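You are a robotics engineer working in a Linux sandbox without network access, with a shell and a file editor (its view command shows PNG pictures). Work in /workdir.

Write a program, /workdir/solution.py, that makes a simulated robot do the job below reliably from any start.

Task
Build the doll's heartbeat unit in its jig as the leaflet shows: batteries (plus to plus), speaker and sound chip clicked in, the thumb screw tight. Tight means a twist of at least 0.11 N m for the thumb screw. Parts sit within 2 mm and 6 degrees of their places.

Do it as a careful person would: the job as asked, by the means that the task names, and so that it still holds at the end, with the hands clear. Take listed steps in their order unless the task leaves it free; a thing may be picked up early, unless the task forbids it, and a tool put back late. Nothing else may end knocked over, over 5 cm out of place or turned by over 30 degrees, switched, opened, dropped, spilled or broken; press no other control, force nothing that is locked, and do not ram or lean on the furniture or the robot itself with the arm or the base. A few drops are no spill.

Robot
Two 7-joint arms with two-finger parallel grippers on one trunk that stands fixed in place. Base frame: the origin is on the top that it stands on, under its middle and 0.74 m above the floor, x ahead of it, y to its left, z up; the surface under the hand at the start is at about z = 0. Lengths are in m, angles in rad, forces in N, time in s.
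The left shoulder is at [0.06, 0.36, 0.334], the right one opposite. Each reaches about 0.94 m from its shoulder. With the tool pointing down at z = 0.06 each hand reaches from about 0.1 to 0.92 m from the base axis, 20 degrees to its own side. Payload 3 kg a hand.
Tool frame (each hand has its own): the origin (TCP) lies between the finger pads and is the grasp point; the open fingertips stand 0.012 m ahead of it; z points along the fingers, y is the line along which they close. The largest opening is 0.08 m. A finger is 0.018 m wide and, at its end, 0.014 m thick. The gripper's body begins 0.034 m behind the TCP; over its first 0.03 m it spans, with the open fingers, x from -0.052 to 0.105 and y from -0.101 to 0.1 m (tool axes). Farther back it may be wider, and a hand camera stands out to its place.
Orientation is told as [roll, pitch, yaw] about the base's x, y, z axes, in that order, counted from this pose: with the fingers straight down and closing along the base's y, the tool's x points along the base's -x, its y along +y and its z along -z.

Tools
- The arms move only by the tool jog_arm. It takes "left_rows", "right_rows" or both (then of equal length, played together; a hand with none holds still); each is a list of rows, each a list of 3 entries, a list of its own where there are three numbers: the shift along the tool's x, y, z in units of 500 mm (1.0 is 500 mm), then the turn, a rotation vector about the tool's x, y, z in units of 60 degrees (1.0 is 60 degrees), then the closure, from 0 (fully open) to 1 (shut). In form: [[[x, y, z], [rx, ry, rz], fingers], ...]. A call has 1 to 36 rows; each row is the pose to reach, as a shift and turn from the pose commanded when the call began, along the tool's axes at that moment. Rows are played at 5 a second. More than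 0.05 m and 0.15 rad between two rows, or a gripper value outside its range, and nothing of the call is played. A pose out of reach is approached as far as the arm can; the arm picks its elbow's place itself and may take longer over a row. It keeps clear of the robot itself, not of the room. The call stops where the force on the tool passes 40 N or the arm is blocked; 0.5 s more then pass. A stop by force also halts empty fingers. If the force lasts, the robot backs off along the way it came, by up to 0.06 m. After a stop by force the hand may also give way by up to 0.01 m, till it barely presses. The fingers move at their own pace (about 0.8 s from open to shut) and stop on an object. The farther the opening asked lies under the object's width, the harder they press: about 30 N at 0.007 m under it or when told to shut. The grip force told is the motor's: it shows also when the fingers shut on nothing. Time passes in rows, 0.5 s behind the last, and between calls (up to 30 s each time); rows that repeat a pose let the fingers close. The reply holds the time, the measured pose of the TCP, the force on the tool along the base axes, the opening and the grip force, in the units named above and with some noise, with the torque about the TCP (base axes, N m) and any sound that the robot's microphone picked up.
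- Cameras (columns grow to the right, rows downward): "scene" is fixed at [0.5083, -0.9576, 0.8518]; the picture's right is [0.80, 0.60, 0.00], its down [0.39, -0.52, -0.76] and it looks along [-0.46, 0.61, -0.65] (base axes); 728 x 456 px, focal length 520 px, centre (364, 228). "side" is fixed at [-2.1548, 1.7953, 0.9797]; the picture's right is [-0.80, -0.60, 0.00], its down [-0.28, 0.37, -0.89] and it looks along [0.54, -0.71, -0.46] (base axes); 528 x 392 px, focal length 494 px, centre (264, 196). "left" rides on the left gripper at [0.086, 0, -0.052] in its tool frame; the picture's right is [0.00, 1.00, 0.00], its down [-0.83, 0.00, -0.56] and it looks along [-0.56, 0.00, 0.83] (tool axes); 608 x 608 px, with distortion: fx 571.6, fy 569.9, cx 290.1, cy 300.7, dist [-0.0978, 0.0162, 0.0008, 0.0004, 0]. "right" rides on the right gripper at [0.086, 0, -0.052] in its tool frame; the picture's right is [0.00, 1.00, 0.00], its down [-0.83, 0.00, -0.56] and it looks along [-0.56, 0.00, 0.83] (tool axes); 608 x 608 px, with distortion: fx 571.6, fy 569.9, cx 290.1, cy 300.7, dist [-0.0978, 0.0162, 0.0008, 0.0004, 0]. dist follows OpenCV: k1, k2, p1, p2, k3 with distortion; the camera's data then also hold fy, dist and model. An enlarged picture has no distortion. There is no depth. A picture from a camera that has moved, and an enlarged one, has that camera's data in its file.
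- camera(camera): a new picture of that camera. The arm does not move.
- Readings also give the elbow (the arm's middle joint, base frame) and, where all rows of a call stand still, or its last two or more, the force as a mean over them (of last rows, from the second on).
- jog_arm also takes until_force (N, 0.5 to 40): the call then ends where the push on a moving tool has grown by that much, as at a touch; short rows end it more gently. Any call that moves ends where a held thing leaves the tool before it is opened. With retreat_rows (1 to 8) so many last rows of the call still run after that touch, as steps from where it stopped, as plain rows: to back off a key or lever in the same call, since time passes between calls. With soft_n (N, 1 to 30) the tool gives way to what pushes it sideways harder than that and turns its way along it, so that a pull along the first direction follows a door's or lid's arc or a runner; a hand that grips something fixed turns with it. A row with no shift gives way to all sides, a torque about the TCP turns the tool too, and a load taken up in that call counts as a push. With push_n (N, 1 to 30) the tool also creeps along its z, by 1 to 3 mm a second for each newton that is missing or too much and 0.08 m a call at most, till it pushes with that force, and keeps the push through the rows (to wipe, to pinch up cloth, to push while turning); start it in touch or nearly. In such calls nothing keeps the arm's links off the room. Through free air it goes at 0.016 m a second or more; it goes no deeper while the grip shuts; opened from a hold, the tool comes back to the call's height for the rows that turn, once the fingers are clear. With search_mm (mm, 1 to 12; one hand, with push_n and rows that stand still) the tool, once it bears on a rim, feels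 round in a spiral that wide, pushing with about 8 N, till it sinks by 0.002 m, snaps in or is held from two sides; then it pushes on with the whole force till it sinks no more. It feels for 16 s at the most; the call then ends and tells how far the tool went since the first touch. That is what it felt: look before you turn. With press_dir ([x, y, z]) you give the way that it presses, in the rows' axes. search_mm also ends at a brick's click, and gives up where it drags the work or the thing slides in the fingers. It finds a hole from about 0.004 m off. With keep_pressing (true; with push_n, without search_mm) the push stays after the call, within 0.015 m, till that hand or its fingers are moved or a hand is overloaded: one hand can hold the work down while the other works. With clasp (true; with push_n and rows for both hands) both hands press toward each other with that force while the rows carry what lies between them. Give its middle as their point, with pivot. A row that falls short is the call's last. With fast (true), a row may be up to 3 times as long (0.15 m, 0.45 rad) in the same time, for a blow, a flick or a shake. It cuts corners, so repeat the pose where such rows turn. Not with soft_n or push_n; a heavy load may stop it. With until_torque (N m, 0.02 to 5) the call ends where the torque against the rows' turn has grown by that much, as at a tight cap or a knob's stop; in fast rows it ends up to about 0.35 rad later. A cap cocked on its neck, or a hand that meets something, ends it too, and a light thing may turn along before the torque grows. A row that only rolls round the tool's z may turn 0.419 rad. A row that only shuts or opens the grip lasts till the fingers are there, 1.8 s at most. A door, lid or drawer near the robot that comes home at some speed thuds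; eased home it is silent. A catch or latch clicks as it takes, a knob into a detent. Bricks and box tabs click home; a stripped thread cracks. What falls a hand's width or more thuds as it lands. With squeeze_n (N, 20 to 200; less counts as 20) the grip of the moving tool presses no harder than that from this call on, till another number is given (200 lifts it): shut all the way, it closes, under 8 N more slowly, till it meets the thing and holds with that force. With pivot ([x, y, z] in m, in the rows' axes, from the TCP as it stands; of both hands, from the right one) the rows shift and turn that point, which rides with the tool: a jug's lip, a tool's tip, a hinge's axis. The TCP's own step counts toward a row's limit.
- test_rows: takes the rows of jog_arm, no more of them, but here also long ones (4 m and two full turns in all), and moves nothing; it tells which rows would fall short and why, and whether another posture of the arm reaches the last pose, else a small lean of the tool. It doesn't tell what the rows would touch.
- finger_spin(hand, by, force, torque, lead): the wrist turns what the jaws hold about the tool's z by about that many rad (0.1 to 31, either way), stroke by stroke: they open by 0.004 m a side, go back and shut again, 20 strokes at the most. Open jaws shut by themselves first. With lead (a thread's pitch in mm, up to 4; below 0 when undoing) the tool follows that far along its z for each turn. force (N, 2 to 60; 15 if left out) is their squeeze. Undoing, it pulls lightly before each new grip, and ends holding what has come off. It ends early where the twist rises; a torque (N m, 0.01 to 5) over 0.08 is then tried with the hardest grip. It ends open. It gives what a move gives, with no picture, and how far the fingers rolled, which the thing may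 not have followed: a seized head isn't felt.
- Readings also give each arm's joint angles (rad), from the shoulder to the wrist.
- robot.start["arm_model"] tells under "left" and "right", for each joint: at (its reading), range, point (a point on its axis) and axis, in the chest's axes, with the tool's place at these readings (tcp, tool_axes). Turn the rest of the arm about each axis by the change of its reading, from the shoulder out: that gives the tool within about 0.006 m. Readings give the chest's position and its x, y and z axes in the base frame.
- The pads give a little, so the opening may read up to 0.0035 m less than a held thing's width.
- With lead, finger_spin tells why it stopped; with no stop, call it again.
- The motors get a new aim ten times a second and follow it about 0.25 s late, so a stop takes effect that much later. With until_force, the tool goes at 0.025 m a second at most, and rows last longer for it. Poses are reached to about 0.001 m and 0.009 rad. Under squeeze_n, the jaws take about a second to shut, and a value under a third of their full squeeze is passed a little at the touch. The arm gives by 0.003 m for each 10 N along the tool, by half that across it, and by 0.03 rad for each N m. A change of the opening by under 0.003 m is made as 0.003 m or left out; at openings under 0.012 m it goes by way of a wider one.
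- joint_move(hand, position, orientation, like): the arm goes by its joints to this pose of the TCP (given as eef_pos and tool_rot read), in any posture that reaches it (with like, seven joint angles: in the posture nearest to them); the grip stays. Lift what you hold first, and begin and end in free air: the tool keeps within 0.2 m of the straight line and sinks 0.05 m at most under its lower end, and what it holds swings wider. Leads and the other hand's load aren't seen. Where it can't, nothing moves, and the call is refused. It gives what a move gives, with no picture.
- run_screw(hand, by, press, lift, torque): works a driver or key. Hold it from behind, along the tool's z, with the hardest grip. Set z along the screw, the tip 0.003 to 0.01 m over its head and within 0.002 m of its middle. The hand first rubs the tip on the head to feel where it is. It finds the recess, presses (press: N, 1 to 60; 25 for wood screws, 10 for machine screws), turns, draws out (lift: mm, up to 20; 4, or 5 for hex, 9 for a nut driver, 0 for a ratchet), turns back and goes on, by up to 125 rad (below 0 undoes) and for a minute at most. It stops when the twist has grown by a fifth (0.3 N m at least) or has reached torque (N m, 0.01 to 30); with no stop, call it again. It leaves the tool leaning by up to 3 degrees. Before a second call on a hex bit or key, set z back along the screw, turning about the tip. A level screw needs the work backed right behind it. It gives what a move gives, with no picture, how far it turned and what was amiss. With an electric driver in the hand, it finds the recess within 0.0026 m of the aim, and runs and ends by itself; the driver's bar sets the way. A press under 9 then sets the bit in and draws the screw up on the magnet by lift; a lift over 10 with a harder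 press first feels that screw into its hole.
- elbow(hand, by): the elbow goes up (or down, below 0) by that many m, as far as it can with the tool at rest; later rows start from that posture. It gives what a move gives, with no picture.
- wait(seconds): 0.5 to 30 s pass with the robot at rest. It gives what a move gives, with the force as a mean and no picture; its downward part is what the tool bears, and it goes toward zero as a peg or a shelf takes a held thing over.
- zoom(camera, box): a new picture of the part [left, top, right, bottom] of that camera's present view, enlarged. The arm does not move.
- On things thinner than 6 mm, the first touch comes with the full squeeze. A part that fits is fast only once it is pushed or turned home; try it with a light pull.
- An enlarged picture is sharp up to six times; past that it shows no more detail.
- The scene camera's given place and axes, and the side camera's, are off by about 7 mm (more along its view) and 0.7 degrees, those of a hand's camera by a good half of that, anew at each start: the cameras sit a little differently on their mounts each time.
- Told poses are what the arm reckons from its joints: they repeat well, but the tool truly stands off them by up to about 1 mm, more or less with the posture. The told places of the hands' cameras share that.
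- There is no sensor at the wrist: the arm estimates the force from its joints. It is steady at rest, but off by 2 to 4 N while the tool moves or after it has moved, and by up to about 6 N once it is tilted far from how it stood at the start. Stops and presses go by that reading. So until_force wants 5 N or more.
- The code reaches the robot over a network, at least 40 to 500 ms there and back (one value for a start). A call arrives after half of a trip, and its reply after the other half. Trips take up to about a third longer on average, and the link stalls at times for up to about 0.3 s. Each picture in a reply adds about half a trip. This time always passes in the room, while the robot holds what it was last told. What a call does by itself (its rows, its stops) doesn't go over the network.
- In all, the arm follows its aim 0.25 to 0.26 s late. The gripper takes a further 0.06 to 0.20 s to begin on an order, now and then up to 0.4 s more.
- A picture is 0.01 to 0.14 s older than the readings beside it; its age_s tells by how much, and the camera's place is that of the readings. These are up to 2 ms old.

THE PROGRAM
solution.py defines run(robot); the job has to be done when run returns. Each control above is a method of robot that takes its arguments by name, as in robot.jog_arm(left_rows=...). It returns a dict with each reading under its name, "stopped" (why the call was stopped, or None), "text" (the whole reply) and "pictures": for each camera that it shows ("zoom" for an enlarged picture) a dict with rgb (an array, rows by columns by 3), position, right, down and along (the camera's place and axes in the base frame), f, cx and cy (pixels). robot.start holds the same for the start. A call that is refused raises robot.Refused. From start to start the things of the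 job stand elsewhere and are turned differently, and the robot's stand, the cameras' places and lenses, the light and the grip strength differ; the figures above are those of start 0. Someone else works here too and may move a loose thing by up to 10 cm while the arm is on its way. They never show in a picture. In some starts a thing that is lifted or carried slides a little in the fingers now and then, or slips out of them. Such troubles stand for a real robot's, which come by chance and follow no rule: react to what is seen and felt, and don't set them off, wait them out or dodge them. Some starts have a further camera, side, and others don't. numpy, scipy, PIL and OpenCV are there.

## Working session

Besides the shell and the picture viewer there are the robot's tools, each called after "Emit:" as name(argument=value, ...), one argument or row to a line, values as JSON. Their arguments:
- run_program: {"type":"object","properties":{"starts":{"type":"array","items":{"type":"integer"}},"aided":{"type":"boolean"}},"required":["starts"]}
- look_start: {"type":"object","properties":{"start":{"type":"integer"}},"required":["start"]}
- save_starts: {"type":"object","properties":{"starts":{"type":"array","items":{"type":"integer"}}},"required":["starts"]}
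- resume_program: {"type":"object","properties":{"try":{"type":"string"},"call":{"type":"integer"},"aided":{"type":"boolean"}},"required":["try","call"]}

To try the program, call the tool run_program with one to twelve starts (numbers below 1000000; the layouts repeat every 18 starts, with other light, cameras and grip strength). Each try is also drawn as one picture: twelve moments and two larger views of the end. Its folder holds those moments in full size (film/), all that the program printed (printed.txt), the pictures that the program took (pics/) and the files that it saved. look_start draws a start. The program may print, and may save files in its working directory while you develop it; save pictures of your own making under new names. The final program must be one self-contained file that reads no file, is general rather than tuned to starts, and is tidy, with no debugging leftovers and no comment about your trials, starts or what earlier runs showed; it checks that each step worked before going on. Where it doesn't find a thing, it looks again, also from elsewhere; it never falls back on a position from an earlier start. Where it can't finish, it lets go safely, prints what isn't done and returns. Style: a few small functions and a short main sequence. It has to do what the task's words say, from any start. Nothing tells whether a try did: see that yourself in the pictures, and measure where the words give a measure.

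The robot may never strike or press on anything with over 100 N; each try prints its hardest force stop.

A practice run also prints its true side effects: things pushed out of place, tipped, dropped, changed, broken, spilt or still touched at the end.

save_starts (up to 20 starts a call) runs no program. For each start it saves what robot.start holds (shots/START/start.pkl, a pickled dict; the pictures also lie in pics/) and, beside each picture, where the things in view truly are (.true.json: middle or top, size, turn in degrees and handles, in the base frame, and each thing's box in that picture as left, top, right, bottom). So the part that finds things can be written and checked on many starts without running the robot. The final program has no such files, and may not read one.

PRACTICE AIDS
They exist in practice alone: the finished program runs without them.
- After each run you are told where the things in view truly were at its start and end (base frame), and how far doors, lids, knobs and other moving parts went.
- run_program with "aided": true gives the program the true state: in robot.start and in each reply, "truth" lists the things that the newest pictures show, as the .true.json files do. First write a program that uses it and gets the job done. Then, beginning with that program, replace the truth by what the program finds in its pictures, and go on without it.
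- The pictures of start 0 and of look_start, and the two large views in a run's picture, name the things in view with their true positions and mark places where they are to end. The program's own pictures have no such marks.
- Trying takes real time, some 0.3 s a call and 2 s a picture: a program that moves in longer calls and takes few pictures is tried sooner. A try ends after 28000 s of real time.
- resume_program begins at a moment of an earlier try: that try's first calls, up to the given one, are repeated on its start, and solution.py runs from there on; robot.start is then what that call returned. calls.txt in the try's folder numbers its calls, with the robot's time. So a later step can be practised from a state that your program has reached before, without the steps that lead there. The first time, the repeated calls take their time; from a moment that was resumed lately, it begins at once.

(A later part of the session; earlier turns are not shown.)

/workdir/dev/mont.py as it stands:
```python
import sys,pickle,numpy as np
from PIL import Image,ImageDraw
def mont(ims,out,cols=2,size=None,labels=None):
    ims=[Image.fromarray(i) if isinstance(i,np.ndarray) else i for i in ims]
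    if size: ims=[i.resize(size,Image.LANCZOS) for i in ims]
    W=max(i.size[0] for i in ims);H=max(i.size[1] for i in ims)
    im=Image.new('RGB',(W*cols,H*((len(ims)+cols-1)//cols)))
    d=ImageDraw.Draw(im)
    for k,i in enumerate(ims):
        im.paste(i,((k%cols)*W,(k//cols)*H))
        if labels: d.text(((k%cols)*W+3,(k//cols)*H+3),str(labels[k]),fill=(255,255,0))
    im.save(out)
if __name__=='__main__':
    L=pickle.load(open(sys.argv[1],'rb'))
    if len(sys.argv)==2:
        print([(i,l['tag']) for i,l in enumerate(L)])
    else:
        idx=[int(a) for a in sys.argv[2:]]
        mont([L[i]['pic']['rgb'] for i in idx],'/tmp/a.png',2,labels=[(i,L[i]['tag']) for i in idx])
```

View /tmp/b.png

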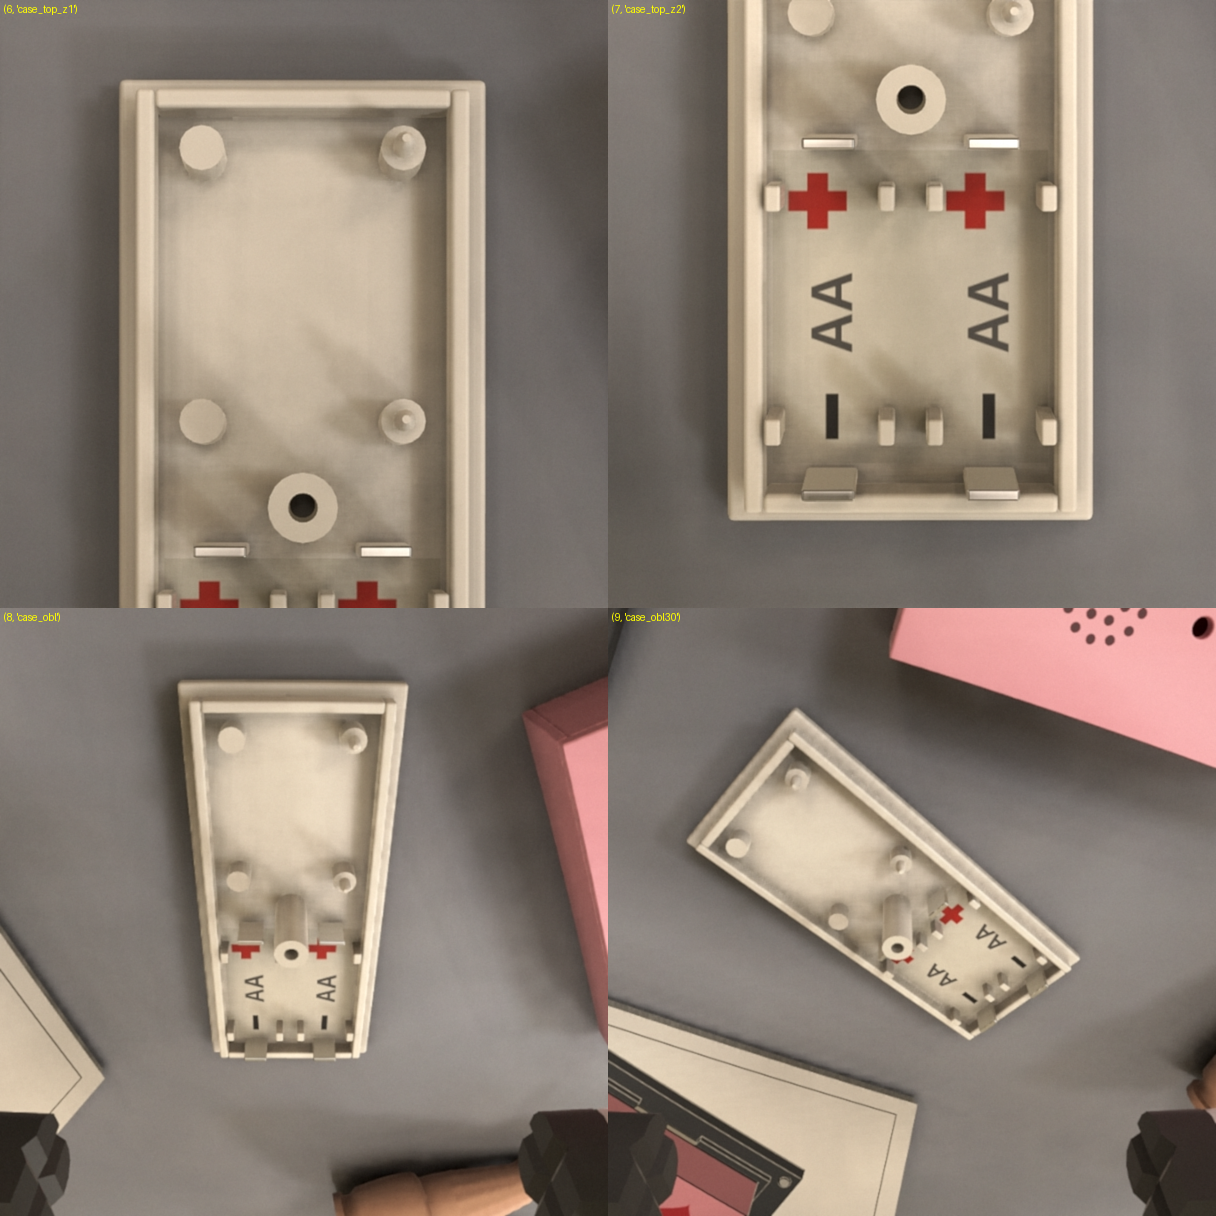

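View /tmp/c.png

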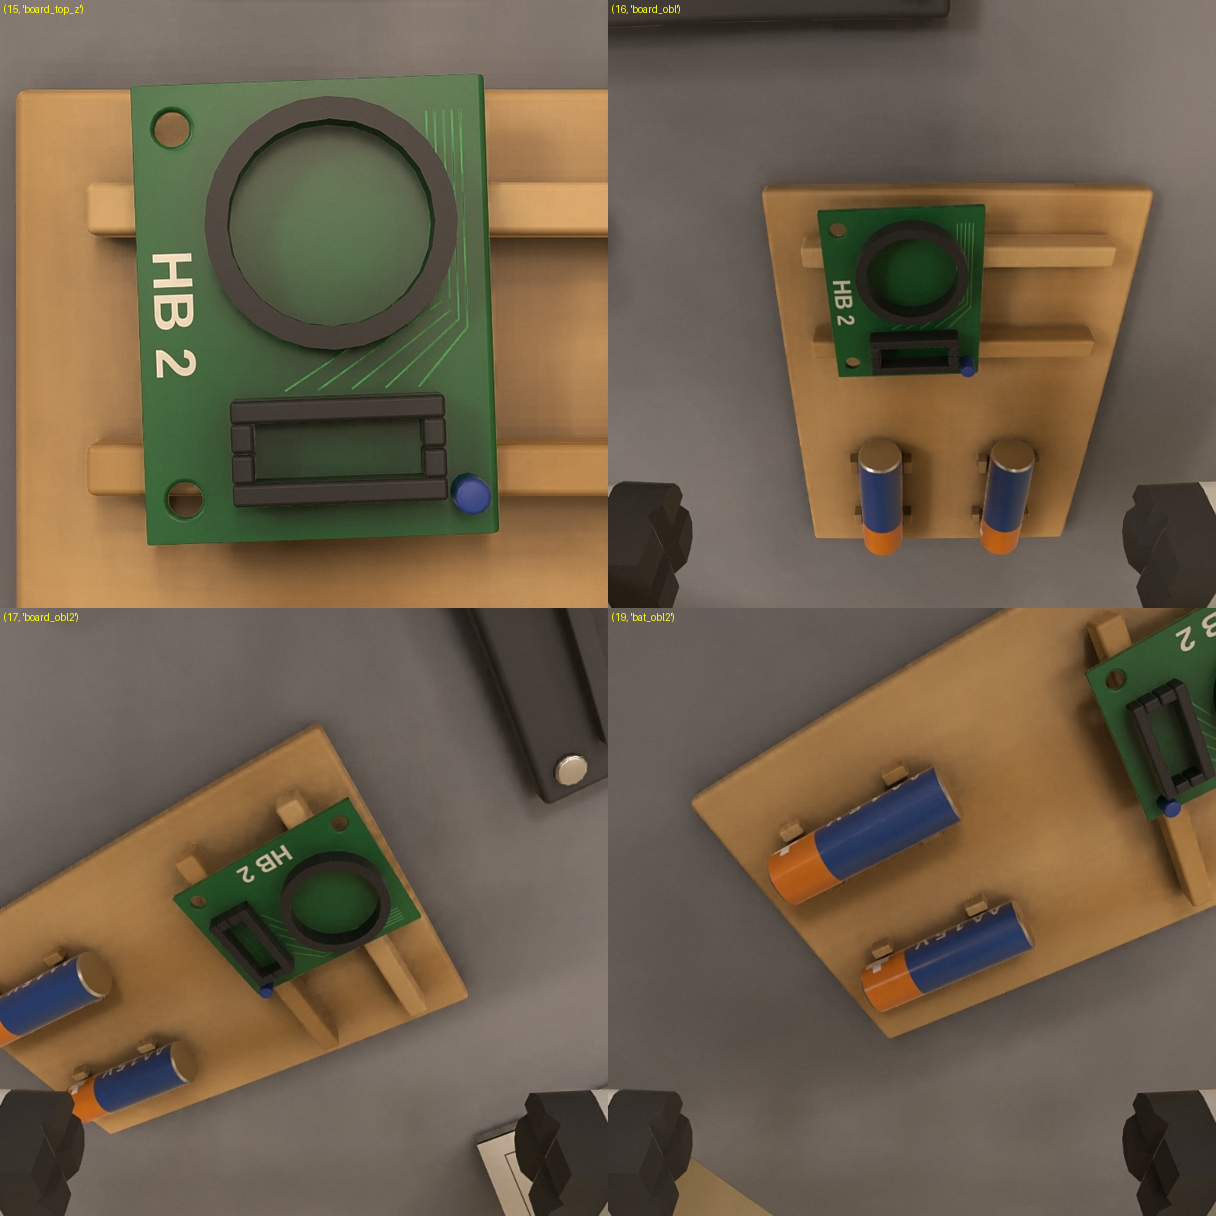

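View /tmp/a.png

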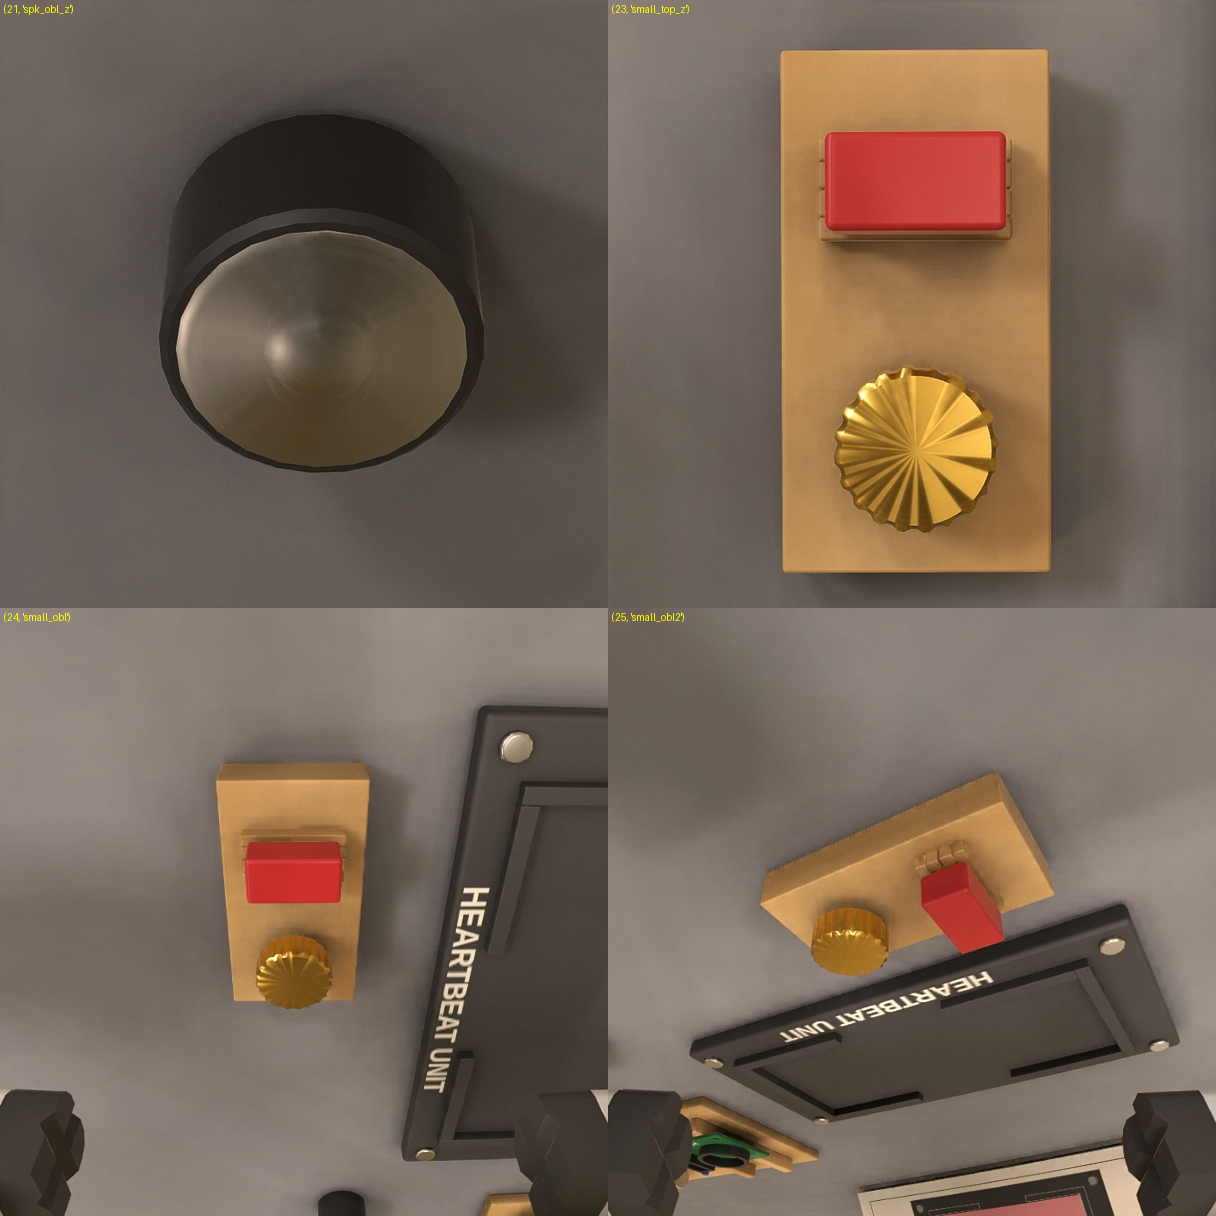

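```bash
cd /workdir/dev && cat > fitlib.py <<'EOF'
import numpy as np, pickle, cv2
from scipy.spatial.transform import Rotation as Rot
from scipy.optimize import least_squares
from scipy.ndimage import map_coordinates, gaussian_filter
from mont import mont
np.set_printoptions(precision=3,suppress=True,linewidth=200)
def campose(pic,cal):
    Rc=np.array([pic['right'],pic['down'],pic['along']]).T
    U,_,V=np.linalg.svd(Rc);Rc=U@V
    return np.array(pic['position'])+Rc@cal[:3]*1e-3, Rc@Rot.from_rotvec(cal[3:6]*1e-3).as_matrix()
def proj(pic,cal,P):
    c,Rc=campose(pic,cal); q=(P-c)@Rc; x=q[:,0]/q[:,2]; y=q[:,1]/q[:,2]
    if 'dist' in pic:
        k1,k2,p1,p2,k3=pic['dist']; r2=np.minimum(x*x+y*y,2); g=1+k1*r2+k2*r2*r2
        x,y=x*g+2*p1*x*y+p2*(r2+2*x*x), y*g+p1*(r2+2*y*y)+2*p2*x*y
    return np.c_[x*pic['f']+pic['cx']-.5, y*pic.get('fy',pic['f'])+pic['cy']-.5]
def ray(pic,cal,uv):
    uv=np.array(uv,float).reshape(-1,2)+.5
    K=np.array([[pic['f'],0,pic['cx']],[0,pic.get('fy',pic['f']),pic['cy']],[0,0,1]])
    n=cv2.undistortPoints(uv.reshape(-1,1,2),K,np.array(pic.get('dist',np.zeros(5)),float)).reshape(-1,2)
    c,Rc=campose(pic,cal); return c,np.c_[n,np.ones(len(n))]@Rc.T
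def onplane(pic,cal,uv,z):
    c,d=ray(pic,cal,uv); return c+d*((z-c[2])/d[:,2])[:,None]
def seg(a,b,n=None,face=None,m=.1):
    a,b=np.array(a,float),np.array(b,float)
    n=n or 10; t=np.linspace(m,1-m,n)[:,None]
    return a+(b-a)*t, np.tile((b-a)/np.linalg.norm(b-a),(n,1)), np.tile(face if face is not None else [0,0,1],(n,1))
def circ(x,y,z,r,n=24,face=0):
    a=np.arange(n)*2*np.pi/n; c,s,o=np.cos(a),np.sin(a),np.zeros(n)
    return np.c_[x+r*c,y+r*s,z+o],np.c_[-s,c,o],(np.c_[c,s,o]*face if face else np.c_[o,o,o+1])
def rect(x,y,z,hx,hy,face=0,n=10,m=.1):
    c=[(x-hx,y-hy,z),(x+hx,y-hy,z),(x+hx,y+hy,z),(x-hx,y+hy,z)];N=np.array([(0,-1,0),(1,0,0),(0,1,0),(-1,0,0)])
    return cat([seg(c[i],c[(i+1)%4],n,N[i]*face if face else None,m) for i in range(4)])
def cat(l): return tuple(np.vstack([a[i] for a in l]) for i in range(3))
def place(m,x,y,z,yaw):
    R=Rot.from_euler('z',yaw,degrees=True).as_matrix()
    return (m[0]@R.T+[x,y,z])*1e-3,m[1]@R.T,m[2]@R.T
def search(pic,cal,m,rng,sig=0.8):
    P,T,N=m; c,_=campose(pic,cal)
    uv=proj(pic,cal,P); t=proj(pic,cal,P+T*1e-4)-uv; t/=np.linalg.norm(t,axis=1)[:,None]+1e-12; n=np.c_[-t[:,1],t[:,0]]
    key='_s%g'%sig
    if key not in pic: pic[key]=gaussian_filter(pic['rgb'].astype(np.float32),(sig,sig,0))
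    im=pic[key]; s=np.arange(-rng-1,rng+1.01,.25)
    G=0
    prof=np.zeros((len(P),len(s),3))
    for o in(-1,0,1):
        q=uv[:,None]+n[:,None]*s[None,:,None]+t[:,None]*o
        for k in range(3): prof[...,k]+=map_coordinates(im[...,k],[q[...,1],q[...,0]],order=1)/3
    g=np.linalg.norm(prof[:,8:]-prof[:,:-8],axis=2)/2; s=s[4:-4]
    w=g*np.exp(-.5*(s/rng)**2); i=np.clip(w.argmax(1),1,len(s)-2); r=np.arange(len(P))
    a,b,cc=g[r,i-1],g[r,i],g[r,i+1]; off=s[i]+.25*np.clip((a-cc)/(2*(a-2*b+cc)-1e-9),-1,1)
    H,W=im.shape[:2]
    ok=(b>1.5)&(i>1)&(i<len(s)-2)&(uv[:,0]>5)&(uv[:,0]<W-5)&(uv[:,1]>5)&(uv[:,1]<H-5)&(((c-P)*N).sum(1)>0.01)
    if 'dist' in pic: ok&=~((uv[:,1]>470)&((uv[:,0]<95)|(uv[:,0]>505)))
    return ok,uv+n*off[:,None],n
def fit(views,build,p0,free,rngs=(10,6,4,3,2,2),prior={},verbose=True,shift=0.3):
    "views: list of (pic, hand, objects); build(p,obj)->model in world"
    p=dict(p0)
    for k in range(len(views)):
        for a in 'xyz': p.setdefault(f's{k}{a}',0.)
    free=list(free)+([f's{k}{a}' for k in range(len(views)) for a in 'xyz'] if shift else [])
    prior=dict(prior); prior.update({f:(0,shift) for f in free if f[0]=='s' and f[1].isdigit()})
    cal=lambda p,h: np.array([p.get(h+str(i),0.) for i in range(6)])
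    def models(p):
        c={}
        out=[]
        for k,(pic,h,objs) in enumerate(views):
            for o in objs:
                if o not in c: c[o]=build(p,o)
            m=cat([c[o] for o in objs]); out.append((m[0]+np.array([p[f's{k}{a}'] for a in 'xyz'])*1e-3,m[1],m[2]))
        return out
    for rng in rngs:
        obs=[search(pic,cal(p,h),m,rng*max(1,pic['f']/572)**.7,max(.8,rng/5)) for (pic,h,_),m in zip(views,models(p))]
        def res(x):
            q=dict(p);q.update(zip(free,x))
            r=[(((proj(pic,cal(q,h),m[0])-uv)*n).sum(1))[ok]/max(1,pic['f']/572)**.5 for (pic,h,_),m,(ok,uv,n) in zip(views,models(q),obs)]
            return np.concatenate(r+[[(q[k]-a)/b*.5 for k,(a,b) in prior.items()]])
        r=least_squares(res,[p[k] for k in free],loss='soft_l1' if rng>3 else 'cauchy',f_scale=rng/5,max_nfev=12)
        p.update(zip(free,r.x))
    if verbose:
        sd=np.sqrt(np.diag(np.linalg.pinv(r.jac.T@r.jac)))*.4
        print('median res',np.median(abs(r.fun)).round(3),len(r.fun))
        print(', '.join(f'{k}={p[k]:.2f}({s:.2f})' for k,s in zip(free,sd) if not(k[0]=='s' and k[1].isdigit())))
        if shift: print('shifts',[tuple(round(float(p[f's{k}{a}']),2) for a in 'xyz') for k in range(len(views))])
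    ims=[]
    for (pic,h,_),m,(ok,uv,n) in zip(views,models(p),obs):
        im=pic['rgb'].copy()
        for u,o,v in zip(proj(pic,cal(p,h),m[0]),ok,uv):
            if o: cv2.circle(im,tuple(int(round(a*16)) for a in u),14,(0,255,0) if np.linalg.norm(u-v)<.8 else (255,0,255),-1,cv2.LINE_AA,4)
        ims.append(im)
    return p,ims
EOF
cat > g1.py <<'EOF'
from fitlib import *
L=pickle.load(open('../runs/004_start3/log.pkl','rb'))
z=np.zeros(6)
print(onplane(L[1]['pic'],z,[(206,4),(435,4),(204,497),(436,497),(229,39),(413,39),(229,459),(413,459),(185,516),(458,516)],0.008)*1e3)
print(onplane(L[2]['pic'],z,[(219,450),(414,450)],0.008)*1e3)
print(onplane(L[4]['pic'],z,[(503,20),(109,378),(265,476)],0.008)*1e3)
print(onplane(L[24]['pic'],z,[(516,139),(425,547)],0.008)*1e3)
print(onplane(L[25]['pic'],z,[(504,338),(551,437),(106,454),(213,512)],0.008)*1e3)
EOF
python3 g1.py
```

```text
[[ 329.005 -142.022    8.   ]
 [ 249.738 -142.65     8.   ]
 [ 328.888   27.974    8.   ]
 [ 249.498   28.014    8.   ]
 [ 320.879 -129.287    8.   ]
 [ 257.648 -129.754    8.   ]
 [ 320.27    14.645    8.   ]
 [ 257.676   14.642    8.   ]
 [ 335.491   34.765    8.   ]
 [ 241.675   34.862    8.   ]]
[[329.089  30.631   8.   ]
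 [248.576  30.405   8.   ]]
[[ 325.391 -144.231    8.   ]
 [ 325.304   29.008    8.   ]
 [ 245.257   28.825    8.   ]]
[[ 256.253   22.355    8.   ]
 [ 256.866 -145.926    8.   ]]
[[ 258.703   25.286    8.   ]
 [ 336.922   25.792    8.   ]
 [ 257.569 -141.405    8.   ]
 [ 334.63  -141.338    8.   ]]
```

```bash
cd /workdir/dev && cat > g2.py <<'EOF'
from fitlib import *
L=pickle.load(open('../runs/004_start3/log.pkl','rb'))
# stage 1: point bundle on the jig's screws
obs=[(1,[(1,-1,206,4),(-1,-1,435,4),(1,1,204,497),(-1,1,436,497)]),(2,[(1,1,219,450),(-1,1,414,450)]),(4,[(1,-1,503,20),(1,1,109,378),(-1,1,265,476)]),
(0,[(1,-1,223,104),(-1,-1,330,104),(1,1,222,333),(-1,1,330,333)]),(24,[(-1,1,516,139),(-1,-1,425,547)]),(25,[(-1,1,504,338),(1,1,551,437),(-1,-1,106,454),(1,-1,213,512)]),(17,[(-1,-1,571,162)])]
def res(x):
    r=[]
    for i,l in obs:
        cal=x[5:11] if L[i]['hand']=='right' else x[11:17]
        for a,b,u,v in l:
            r+=list(proj(L[i]['pic'],cal,np.array([[x[0]+a*x[3],x[1]+b*x[4],x[2]]])*1e-3)[0]-(u,v))
    return np.r_[r,x[5:]/np.tile([3,3,3,5,5,5],2)]
r=least_squares(res,np.r_[290,-60,8,40,85,np.zeros(12)],loss='soft_l1');print(r.x,r.fun)
pickle.dump(r.x,open('x1.pkl','wb'))
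EOF
python3 g2.py
```

```text
[290.503 -60.281   9.624  39.066  84.206  -1.961  -3.867   0.53   -2.315   3.865   2.043 -14.238   0.527 -13.215  16.727  27.939 -11.455] [   0.267   -0.882   -0.24     0.839    1.091    0.557   -0.255   -0.333    0.127    0.637   -1.207    0.419   -0.342   -0.279   -0.113   -0.604    0.064   -0.687   -0.114   -0.763    0.499   -0.727
    0.013    1.74     0.62     1.85     1.879   22.874   -3.892   -2.157    1.215    0.958   -6.998   -0.162    6.485   -0.277    0.729    1.35  -113.524 -266.243   -0.654   -1.289    0.177   -0.463
    0.773    0.409   -4.746    0.176   -4.405    3.345    5.588   -2.291]
```

```bash
cd /workdir/dev && sed -i 's/(17,\[(-1,-1,571,162)\])/(17,[(1,-1,571,162)])/' g2.py && python3 g2.py && cat > g3.py <<'EOF'
from fitlib import *
L=pickle.load(open('../runs/004_start3/log.pkl','rb'))
x=pickle.load(open('x1.pkl','rb'))
cr,cl=x[5:11],x[11:17]
def tri(l):
    A=np.zeros((3,3));b=np.zeros(3)
    for i,u,v in l:
        c,d=ray(L[i]['pic'],cr if L[i]['hand']=='right' else cl,[(u,v)]);d=d[0]/np.linalg.norm(d[0]);M=np.eye(3)-np.outer(d,d);A+=M;b+=M@c
    return np.linalg.solve(A,b)*1e3
C=np.array([354,141,0]);Rz=Rot.from_euler('z',-13,degrees=True).as_matrix()
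for n,l in dict(post=[(6,302,506),(8,291,345),(9,289,338)],so1=[(6,202,147),(8,231,131),(9,129,239)],so2=[(6,202,421),(8,238,272),(9,230,312)],
  base1=[(6,121,81),(8,179,77),(9,80,233)],base2=[(6,485,81),(8,408,79),(9,189,102)],wall1=[(6,138,90),(8,190,93),(9,88,236)],wall2=[(6,469,90),(8,395,95),(9,184,127)],
  plus2=[(7,367,201),(9,344,306)],pin=[(6,407,138),(8,357,138),(9,186,180)],cont=[(7,385,143),(8,333,334)],cont2=[(7,385,497),(8,326,450),(9,428,385)],clip=[(7,440,197),(8,358,351),(9,366,297)],clip2=[(7,327,197),(9,329,326)],clip3=[(7,327,432),(8,301,427),(9,396,374)]).items():
    p=tri(l);print(n,p,(p-C)@Rz)
C=np.array([326,-217,0]);Rz=Rot.from_euler('z',2,degrees=True).as_matrix()
for n,l in dict(h1=[(15,171,128),(16,229,230),(17,340,214)],h2=[(15,185,499),(16,245,362),(17,199,294)],cap=[(15,471,495),(16,360,372),(17,266,385)],c1=[(15,131,87),(16,210,212),(17,348,191)],c2=[(15,482,75),(16,377,206),(17,421,308)],c3=[(15,148,544),(16,231,376),(17,174,291)],s=[(15,234,505),(16,264,373),(17,210,320)]).items():
    p=tri(l);print(n,p,(p-C)@Rz)
EOF
python3 g3.py
```

```text
[290.631 -59.354  10.044  38.186  82.087  -1.732  -3.216   5.048  -2.143   2.938   1.888  -1.392  -0.256   0.784  -0.812  -9.353  -1.402] [ 0.251 -1.396  0.525  0.274  0.979  0.347  0.482 -0.446  0.272  0.934 -0.701  0.787 -1.836  0.107 -0.793 -0.5   -0.244 -0.367  0.377  0.279 -0.15   0.298  0.477 -0.319 -0.065 -0.188  0.729  0.583
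  0.556 -0.037 -0.497 -1.839  0.089 -0.123 -1.519 -0.248  0.303  0.611 -0.338  0.184 -0.577 -1.072  1.683 -0.429  0.588  0.378 -0.464 -0.085  0.261 -0.162 -1.871 -0.28 ]
post [354.815 140.52   28.05 ] [ 0.902 -0.285 28.05 ]
so1 [357.279  83.25   10.268] [ 16.186 -55.532  10.268]
so2 [367.02  124.356  10.103] [ 16.43  -13.289  10.103]
base1 [367.417  68.167   3.806] [ 29.457 -67.948   3.806]
base2 [310.618  81.66    4.12 ] [-28.922 -67.578   4.12 ]
wall1 [364.872  71.568   7.696] [ 26.212 -65.207   7.696]
wall2 [315.256  83.697  10.22 ] [-24.86 -64.55  10.22]
plus2 [348.592 159.567   3.904] [-9.446 16.875  3.904]
pin [326.951  90.504  16.204] [-14.997 -55.287  16.204]
cont [344.006 150.441  14.236] [-11.861   6.951  14.236]
cont2 [356.458 201.722  15.083] [-11.264  59.718  15.083]
clip [337.551 160.545  11.952] [-20.425  15.344  11.952]
clip2 [354.739 156.683  10.553] [-2.808 15.447 10.553]
clip3 [362.93  192.494   9.297] [-2.882 52.183  9.297]
h1 [ 310.091 -195.374   16.569] [-15.144  22.168  16.569]
h2 [ 311.847 -237.252   16.527] [-14.852 -19.746  16.527]
cap [ 343.485 -236.046   22.065] [ 16.809 -19.644  22.065]
c1 [ 305.746 -190.813   16.49 ] [-19.328  26.877  16.49 ]
c2 [ 345.26  -189.394   16.143] [20.212 26.917 16.143]
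c3 [ 307.664 -242.235   16.833] [-19.206 -24.579  16.833]
s [ 317.54  -237.121   21.328] [ -9.157 -19.814  21.328]
```

```bash
cd /workdir/dev && cat > models.py <<'EOF'
from fitlib import *
P0=dict(jx=290,jy=-60,jz=0,ja=0,jsx=38,jsy=82,jsz=9.5,jsr=4,jpx=30.3,jpy=68.8,jrz=11,jrt=5,jgap=23,jhx=45,jhy=89,jtz=8,
 cx=354,cy=141,cz=0,ca=-13,cbx=29.5,cby=68,cbz=4,cwx=26,cwy=64.5,cwz=10,cwt=3,cpz=28,cpr=5,cph=2.2,csx=16,csy1=-55,csy2=-13,csz=10,csr=3.5,ckx=12,cky1=7,cky2=60,ckz=15,ckw=4,cfz=4,
 cqx1=15,cqx2=-10,cqy=16.5,cqa=4.5,cqb=1.3,cmx1=12.5,cmx2=-12.5,cmy=51,
 lx=236,ly=155,lz=0,la=13,lhx=29.5,lhy=68,lh=28,lhr=2.4,
 bx=326,by=-217,bz=14,ba=2,bhx=20,bhy=26,bt=2,bkx=-15.5,bky=21,bkr=2.2,brx=2,bry=10,bri=11.4,bro=14,brz=7,bsx=2,bsy=-16,bsax=12,bsay=6,bsbx=9.5,bsby=3.5,bsz=7,
 hx=200,hy=-4,hz=0,ha=0,hhx=11,hhy=6,ht=27,hb=16, tx=200,ty=-20,thx=17,thy=34,tz=14,ta=0,
 wx=200,wy=-37,wr=9.7,wz=24, px=222,py=-195,pr=11,pz=14,pri=9.9)
def build(p,o):
    g=type('g',(),p)
    if o=='jig':
        l=[circ(a*g.jsx,b*g.jsy,g.jsz,g.jsr,12) for a in(1,-1) for b in(1,-1)]
        for b in(1,-1):
            l+=[seg((-g.jpx,b*g.jpy,g.jrz),(g.jpx,b*g.jpy,g.jrz),12),seg((-g.jpx,b*(g.jpy+g.jrt),g.jrz),(g.jpx,b*(g.jpy+g.jrt),g.jrz),12)]
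            for a in(1,-1):
                l+=[seg((a*g.jpx,b*g.jgap,g.jrz),(a*g.jpx,b*g.jpy,g.jrz)),seg((a*(g.jpx+g.jrt),b*g.jgap,g.jrz),(a*(g.jpx+g.jrt),b*g.jpy,g.jrz))]
        l+=[rect(0,0,g.jtz,g.jhx,g.jhy,-1,16)]
        return place(cat(l),g.jx,g.jy,g.jz,g.ja)
    if o=='case':
        l=[rect(0,0,g.cbz,g.cbx,g.cby,0,20),rect(0,0,g.cwz,g.cwx,g.cwy,0,20),rect(0,0,g.cwz,g.cwx-g.cwt,g.cwy-g.cwt,0,20),circ(0,0,g.cpz,g.cpr),circ(0,0,g.cpz,g.cph)]
        l+=[circ(a*g.csx,y,g.csz,g.csr,12) for a in(1,-1) for y in(g.csy1,g.csy2)]
        for x in(g.cqx1,g.cqx2): l+=[rect(x,g.cqy,g.cfz,g.cqa,g.cqb,0,2,.1),rect(x,g.cqy,g.cfz,g.cqb,g.cqa,0,2,.1)]
        for x in(g.cmx1,g.cmx2): l+=[rect(x,g.cmy,g.cfz,1,3.5,0,3,.2)]
        return place(cat(l),g.cx,g.cy,g.cz,g.ca)
    if o=='lid':
        return place(cat([rect(0,0,g.lh,g.lhx,g.lhy,0,20),rect(0,0,0,g.lhx,g.lhy,1,20),circ(0,0,g.lh,g.lhr)]),g.lx,g.ly,g.lz,g.la)
    if o=='board':
        l=[rect(0,0,g.bt,g.bhx,g.bhy,0,16),circ(g.bkx,g.bky,g.bt,g.bkr,12),circ(g.bkx,-g.bky,g.bt,g.bkr,12),circ(g.brx,g.bry,g.brz,g.bri,32),circ(g.brx,g.bry,g.brz,g.bro,32),rect(g.bsx,g.bsy,g.bsz,g.bsax,g.bsay),rect(g.bsx,g.bsy,g.bsz,g.bsbx,g.bsby)]
        return place(cat(l),g.bx,g.by,g.bz,g.ba)
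    if o=='chip':
        return place(cat([rect(0,0,g.ht,g.hhx,g.hhy),rect(0,0,g.hb,g.hhx,g.hhy,1)]),g.hx,g.hy,g.hz,g.ha)
    if o=='block':
        return place(cat([rect(0,0,g.tz,g.thx,g.thy),rect(0,0,0,g.thx,g.thy,1)]),g.tx,g.ty,0,g.ta)
    if o=='screw': return place(circ(0,0,g.wz,g.wr,48),g.wx,g.wy,0,0)
    if o=='spk': return place(cat([circ(0,0,g.pz,g.pr,48),circ(0,0,g.pz,g.pri,48),circ(0,0,0,g.pr,48,1)]),g.px,g.py,0,0)
def keys(s): return [k for k in P0 if k[0]==s]
EOF
cat > g4.py <<'EOF'
from models import *
L=pickle.load(open('../runs/004_start3/log.pkl','rb'))
x=pickle.load(open('x1.pkl','rb'))
p=dict(P0); p.update({'right'+str(i):x[5+i] for i in range(6)}); p.update({'left'+str(i):x[11+i] for i in range(6)})
V=lambda i,*o:(L[i]['pic'],L[i]['hand'],o)
vs=[V(0,'jig','case','lid'),V(1,'jig'),V(2,'jig'),V(3,'jig'),V(4,'jig'),V(5,'case'),V(6,'case'),V(7,'case'),V(8,'case'),V(9,'case'),V(10,'lid'),V(11,'lid')]
cal=['right'+str(i) for i in range(6)]
p,_=fit(vs,build,p,cal+'jx jy jz ja cx cy cz ca lx ly lz la'.split(),rngs=(8,6,4,3),prior={'cz':(0,.5),'lz':(0,.5),'jz':(0,.5)})
free=cal+[k for k in keys('j')+keys('c')+keys('l') if k not in('jz','cz','lh')]
p['cz']=p['jz']=0
p,ims=fit(vs,build,p,free,rngs=(4,3,2,2,1.5))
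pickle.dump(p,open('pr.pkl','wb'))
mont([ims[i] for i in(4,7,9,11)],'/tmp/a.png')
EOF
time python3 g4.py
```

```text
median res 0.526 3371
right0=-0.77(0.22), right1=-3.63(0.26), right2=5.17(0.27), right3=-0.10(0.36), right4=1.79(0.56), right5=2.83(0.93), jx=290.00(0.23), jy=-60.25(0.24), jz=1.83(0.47), ja=-0.01(0.06), cx=353.87(0.22), cy=140.31(0.24), cz=0.09(0.27), ca=-13.35(0.06), lx=236.42(0.23), ly=155.30(0.27), lz=-0.40(0.30), la=13.05(0.06)
shifts [(0.33, 0.02, 0.31), (-0.3, 0.1, -1.12), (-0.28, 0.17, -2.01), (0.21, 0.11, -1.93), (-0.08, -0.01, -1.74), (-0.05, -0.1, 0.35), (0.11, -0.31, -0.44), (0.15, 0.12, -0.45), (-0.0, -0.15, 0.03), (-0.77, 0.13, 0.32), (0.07, 0.01, 0.36), (-0.01, -0.29, -0.0)]
median res 0.17 3374
right0=-0.73(0.23), right1=-3.20(0.28), right2=5.64(0.49), right3=0.11(0.33), right4=1.34(0.43), right5=3.20(0.82), jx=289.94(0.26), jy=-60.00(0.24), ja=-0.08(0.05), jsx=38.12(0.06), jsy=82.15(0.12), jsz=9.68(0.44), jsr=3.64(0.02), jpx=30.05(0.04), jpy=68.83(0.09), jrz=11.63(0.43), jrt=4.62(0.02), jgap=19.97(253.10), jhx=44.80(0.07), jhy=90.07(0.12), jtz=6.94(0.43), cx=354.06(0.22), cy=140.55(0.28), ca=-13.35(0.05), cbx=29.28(0.04), cby=67.89(0.10), cbz=4.10(0.41), cwx=25.73(0.04), cwy=64.30(0.09), cwz=9.77(0.41), cwt=2.64(0.01), cpz=28.68(0.42), cpr=4.81(0.01), cph=1.95(0.02), csx=15.51(0.03), csy1=-55.01(0.08), csy2=-13.01(0.03), csz=11.12(0.41), csr=3.41(0.01), ckx=12.21(nan), cky1=6.97(0.00), cky2=60.03(nan), ckz=15.06(nan), ckw=4.19(nan), cfz=4.65(0.41), cqx1=14.88(0.04), cqx2=-10.25(0.04), cqy=16.65(0.04), cqa=4.50(0.03), cqb=1.60(0.02), cmx1=12.56(0.04), cmx2=-12.46(0.04), cmy=51.02(0.09), lx=236.65(0.27), ly=155.87(0.33), lz=-0.71(0.55), la=13.04(0.06), lhx=29.37(0.06), lhy=68.13(0.15), lhr=2.37(0.03)
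shifts [(0.26, -0.1, 0.2), (0.06, 0.19, -0.14), (-0.05, 0.04, 0.03), (0.23, 0.01, -0.09), (0.01, 0.02, 0.06), (-0.08, 0.01, -0.05), (0.03, -0.01, -0.05), (0.02, 0.04, 0.02), (0.01, 0.02, -0.02), (-0.4, 0.03, 0.11), (-0.14, -0.11, 0.03), (-0.03, -0.19, -0.02)]/workdir/dev/fitlib.py:81: RuntimeWarning: invalid value encountered in sqrt
  sd=np.sqrt(np.diag(np.linalg.pinv(r.jac.T@r.jac)))*.4

real	0m17.333s
user	0m23.939s
sys	0m0.243s
```

View /tmp/a.png

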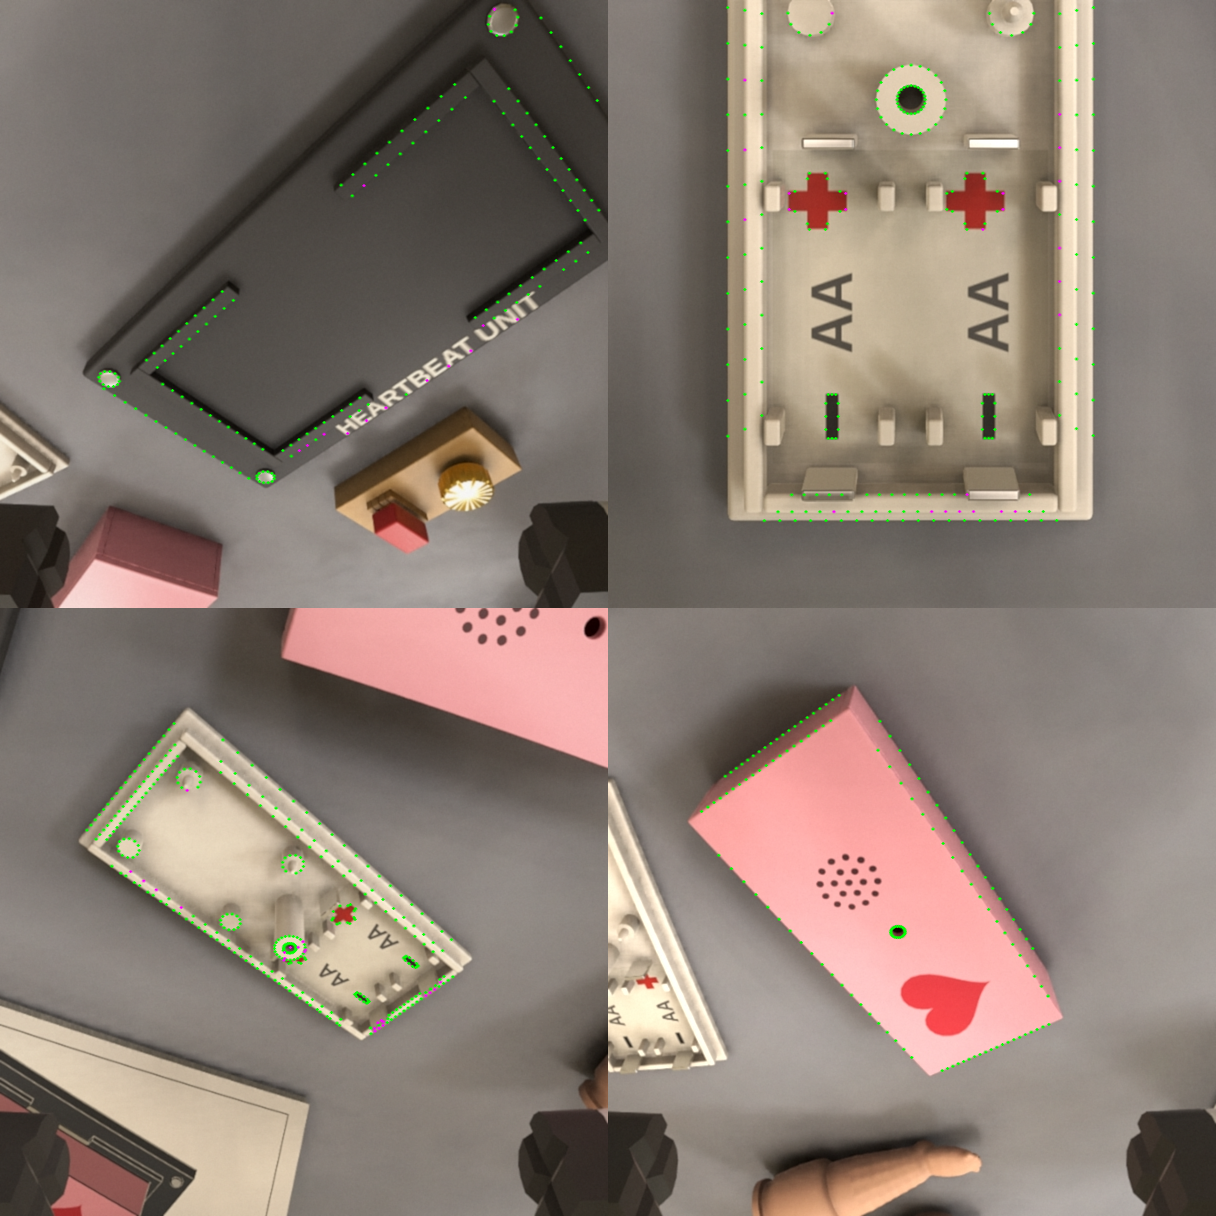

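```bash
cd /workdir/dev && cat > g5.py <<'EOF'
from models import *
import warnings;warnings.simplefilter('ignore')
L=pickle.load(open('../runs/004_start3/log.pkl','rb'))
p=pickle.load(open('pr.pkl','rb'))
p={k:v for k,v in p.items() if not(k[0]=='s' and k[1].isdigit())}
p['jz']=-0.65
V=lambda i,*o:(L[i]['pic'],L[i]['hand'],o)
cal=['left'+str(i) for i in range(6)]
vs=[V(12,'jig','board','block','spk'),V(13,'board'),V(14,'board'),V(15,'board'),V(16,'board'),V(17,'board','jig'),V(20,'spk'),V(21,'spk'),V(22,'jig','chip','block','screw'),V(23,'chip','block','screw'),V(24,'jig','chip','block','screw'),V(25,'jig','chip','block','screw')]
p.update(bx=326.4,by=-216,thx=16,thy=31.5,ty=-20,tz=14)
p,_=fit(vs,build,p,cal+'bx by ba hx hy tx ty thx thy tz wx wy px py'.split(),rngs=(10,8,6,4,3))
free=cal+[k for k in keys('b')+keys('h')+keys('t')+keys('w')+keys('p') if k not in('bz','hz')]+['jx','jy','ja']
p,ims=fit(vs,build,p,free,rngs=(5,4,3,2,2,1.5))
pickle.dump(p,open('pl.pkl','wb'))
mont([ims[i] for i in(3,5,9,11)],'/tmp/a.png',size=(456,456))
EOF
time python3 g5.py
```

```text
median res 0.512 2859
left0=-2.24(0.15), left1=1.19(0.17), left2=0.44(0.11), left3=4.01(0.40), left4=-5.54(0.45), left5=-0.41(0.28), bx=326.14(0.07), by=-217.16(0.07), ba=2.12(0.03), hx=199.27(0.04), hy=-3.92(0.05), tx=199.32(0.04), ty=-21.29(0.05), thx=18.04(0.02), thy=33.63(0.03), tz=12.03(0.05), wx=198.95(0.04), wy=-37.18(0.06), px=221.42(0.09), py=-195.78(0.08)
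shifts [(-0.17, 2.24, 0.02), (-0.23, 1.0, -1.03), (-0.16, 0.19, -0.09), (-0.15, 0.2, 0.0), (-0.28, 0.62, 0.18), (0.83, 0.74, 1.09), (-0.08, -0.15, -0.25), (-0.06, 0.1, 0.14), (0.18, -0.54, -0.04), (0.27, -0.61, -0.24), (0.46, 0.0, 1.11), (1.66, 0.28, 1.59)]
median res 0.241 2835
left0=-0.10(0.43), left1=-1.85(0.25), left2=1.58(0.17), left3=-1.71(0.50), left4=-6.16(0.62), left5=0.12(0.75), bx=328.03(0.42), by=-214.73(0.25), ba=2.08(0.06), bhx=20.14(0.04), bhy=26.27(0.05), bt=0.00(0.24), bkx=-15.52(0.04), bky=21.10(0.05), bkr=1.92(0.02), brx=2.06(0.02), bry=9.56(0.03), bri=11.32(0.03), bro=13.84(0.03), brz=5.75(0.23), bsx=2.03(0.02), bsy=-15.38(0.04), bsax=11.85(0.03), bsay=5.70(0.02), bsbx=9.33(0.03), bsby=3.42(0.02), bsz=5.61(0.23), hx=201.38(0.42), hy=-1.52(0.26), ha=0.09(0.14), hhx=10.96(0.02), hhy=5.97(0.02), ht=25.98(0.07), hb=14.37(0.11), tx=201.37(0.42), ty=-18.79(0.26), thx=18.00(0.02), thy=33.71(0.04), tz=11.25(0.07), ta=0.09(0.07), wx=201.01(0.42), wy=-34.61(0.26), wr=9.64(0.02), wz=23.39(0.08), px=223.44(0.41), py=-192.03(0.26), pr=9.67(0.04), pz=15.04(0.12), pri=9.65(0.04), jx=291.53(0.41), jy=-57.59(0.26), ja=-0.03(0.05)
shifts [(-0.02, -0.0, 0.09), (-0.12, 0.29, -1.05), (0.01, 0.04, 0.13), (0.01, 0.02, 0.01), (-0.14, -0.51, -0.05), (-0.62, 0.33, -0.0), (-0.06, 1.82, 3.43), (-0.01, 1.71, 3.17), (0.22, -0.82, -0.06), (0.24, -0.8, -0.1), (0.46, -1.02, 0.06), (0.05, -0.11, 0.02)]
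real	0m25.940s
user	0m36.737s
sys	0m0.299s
```

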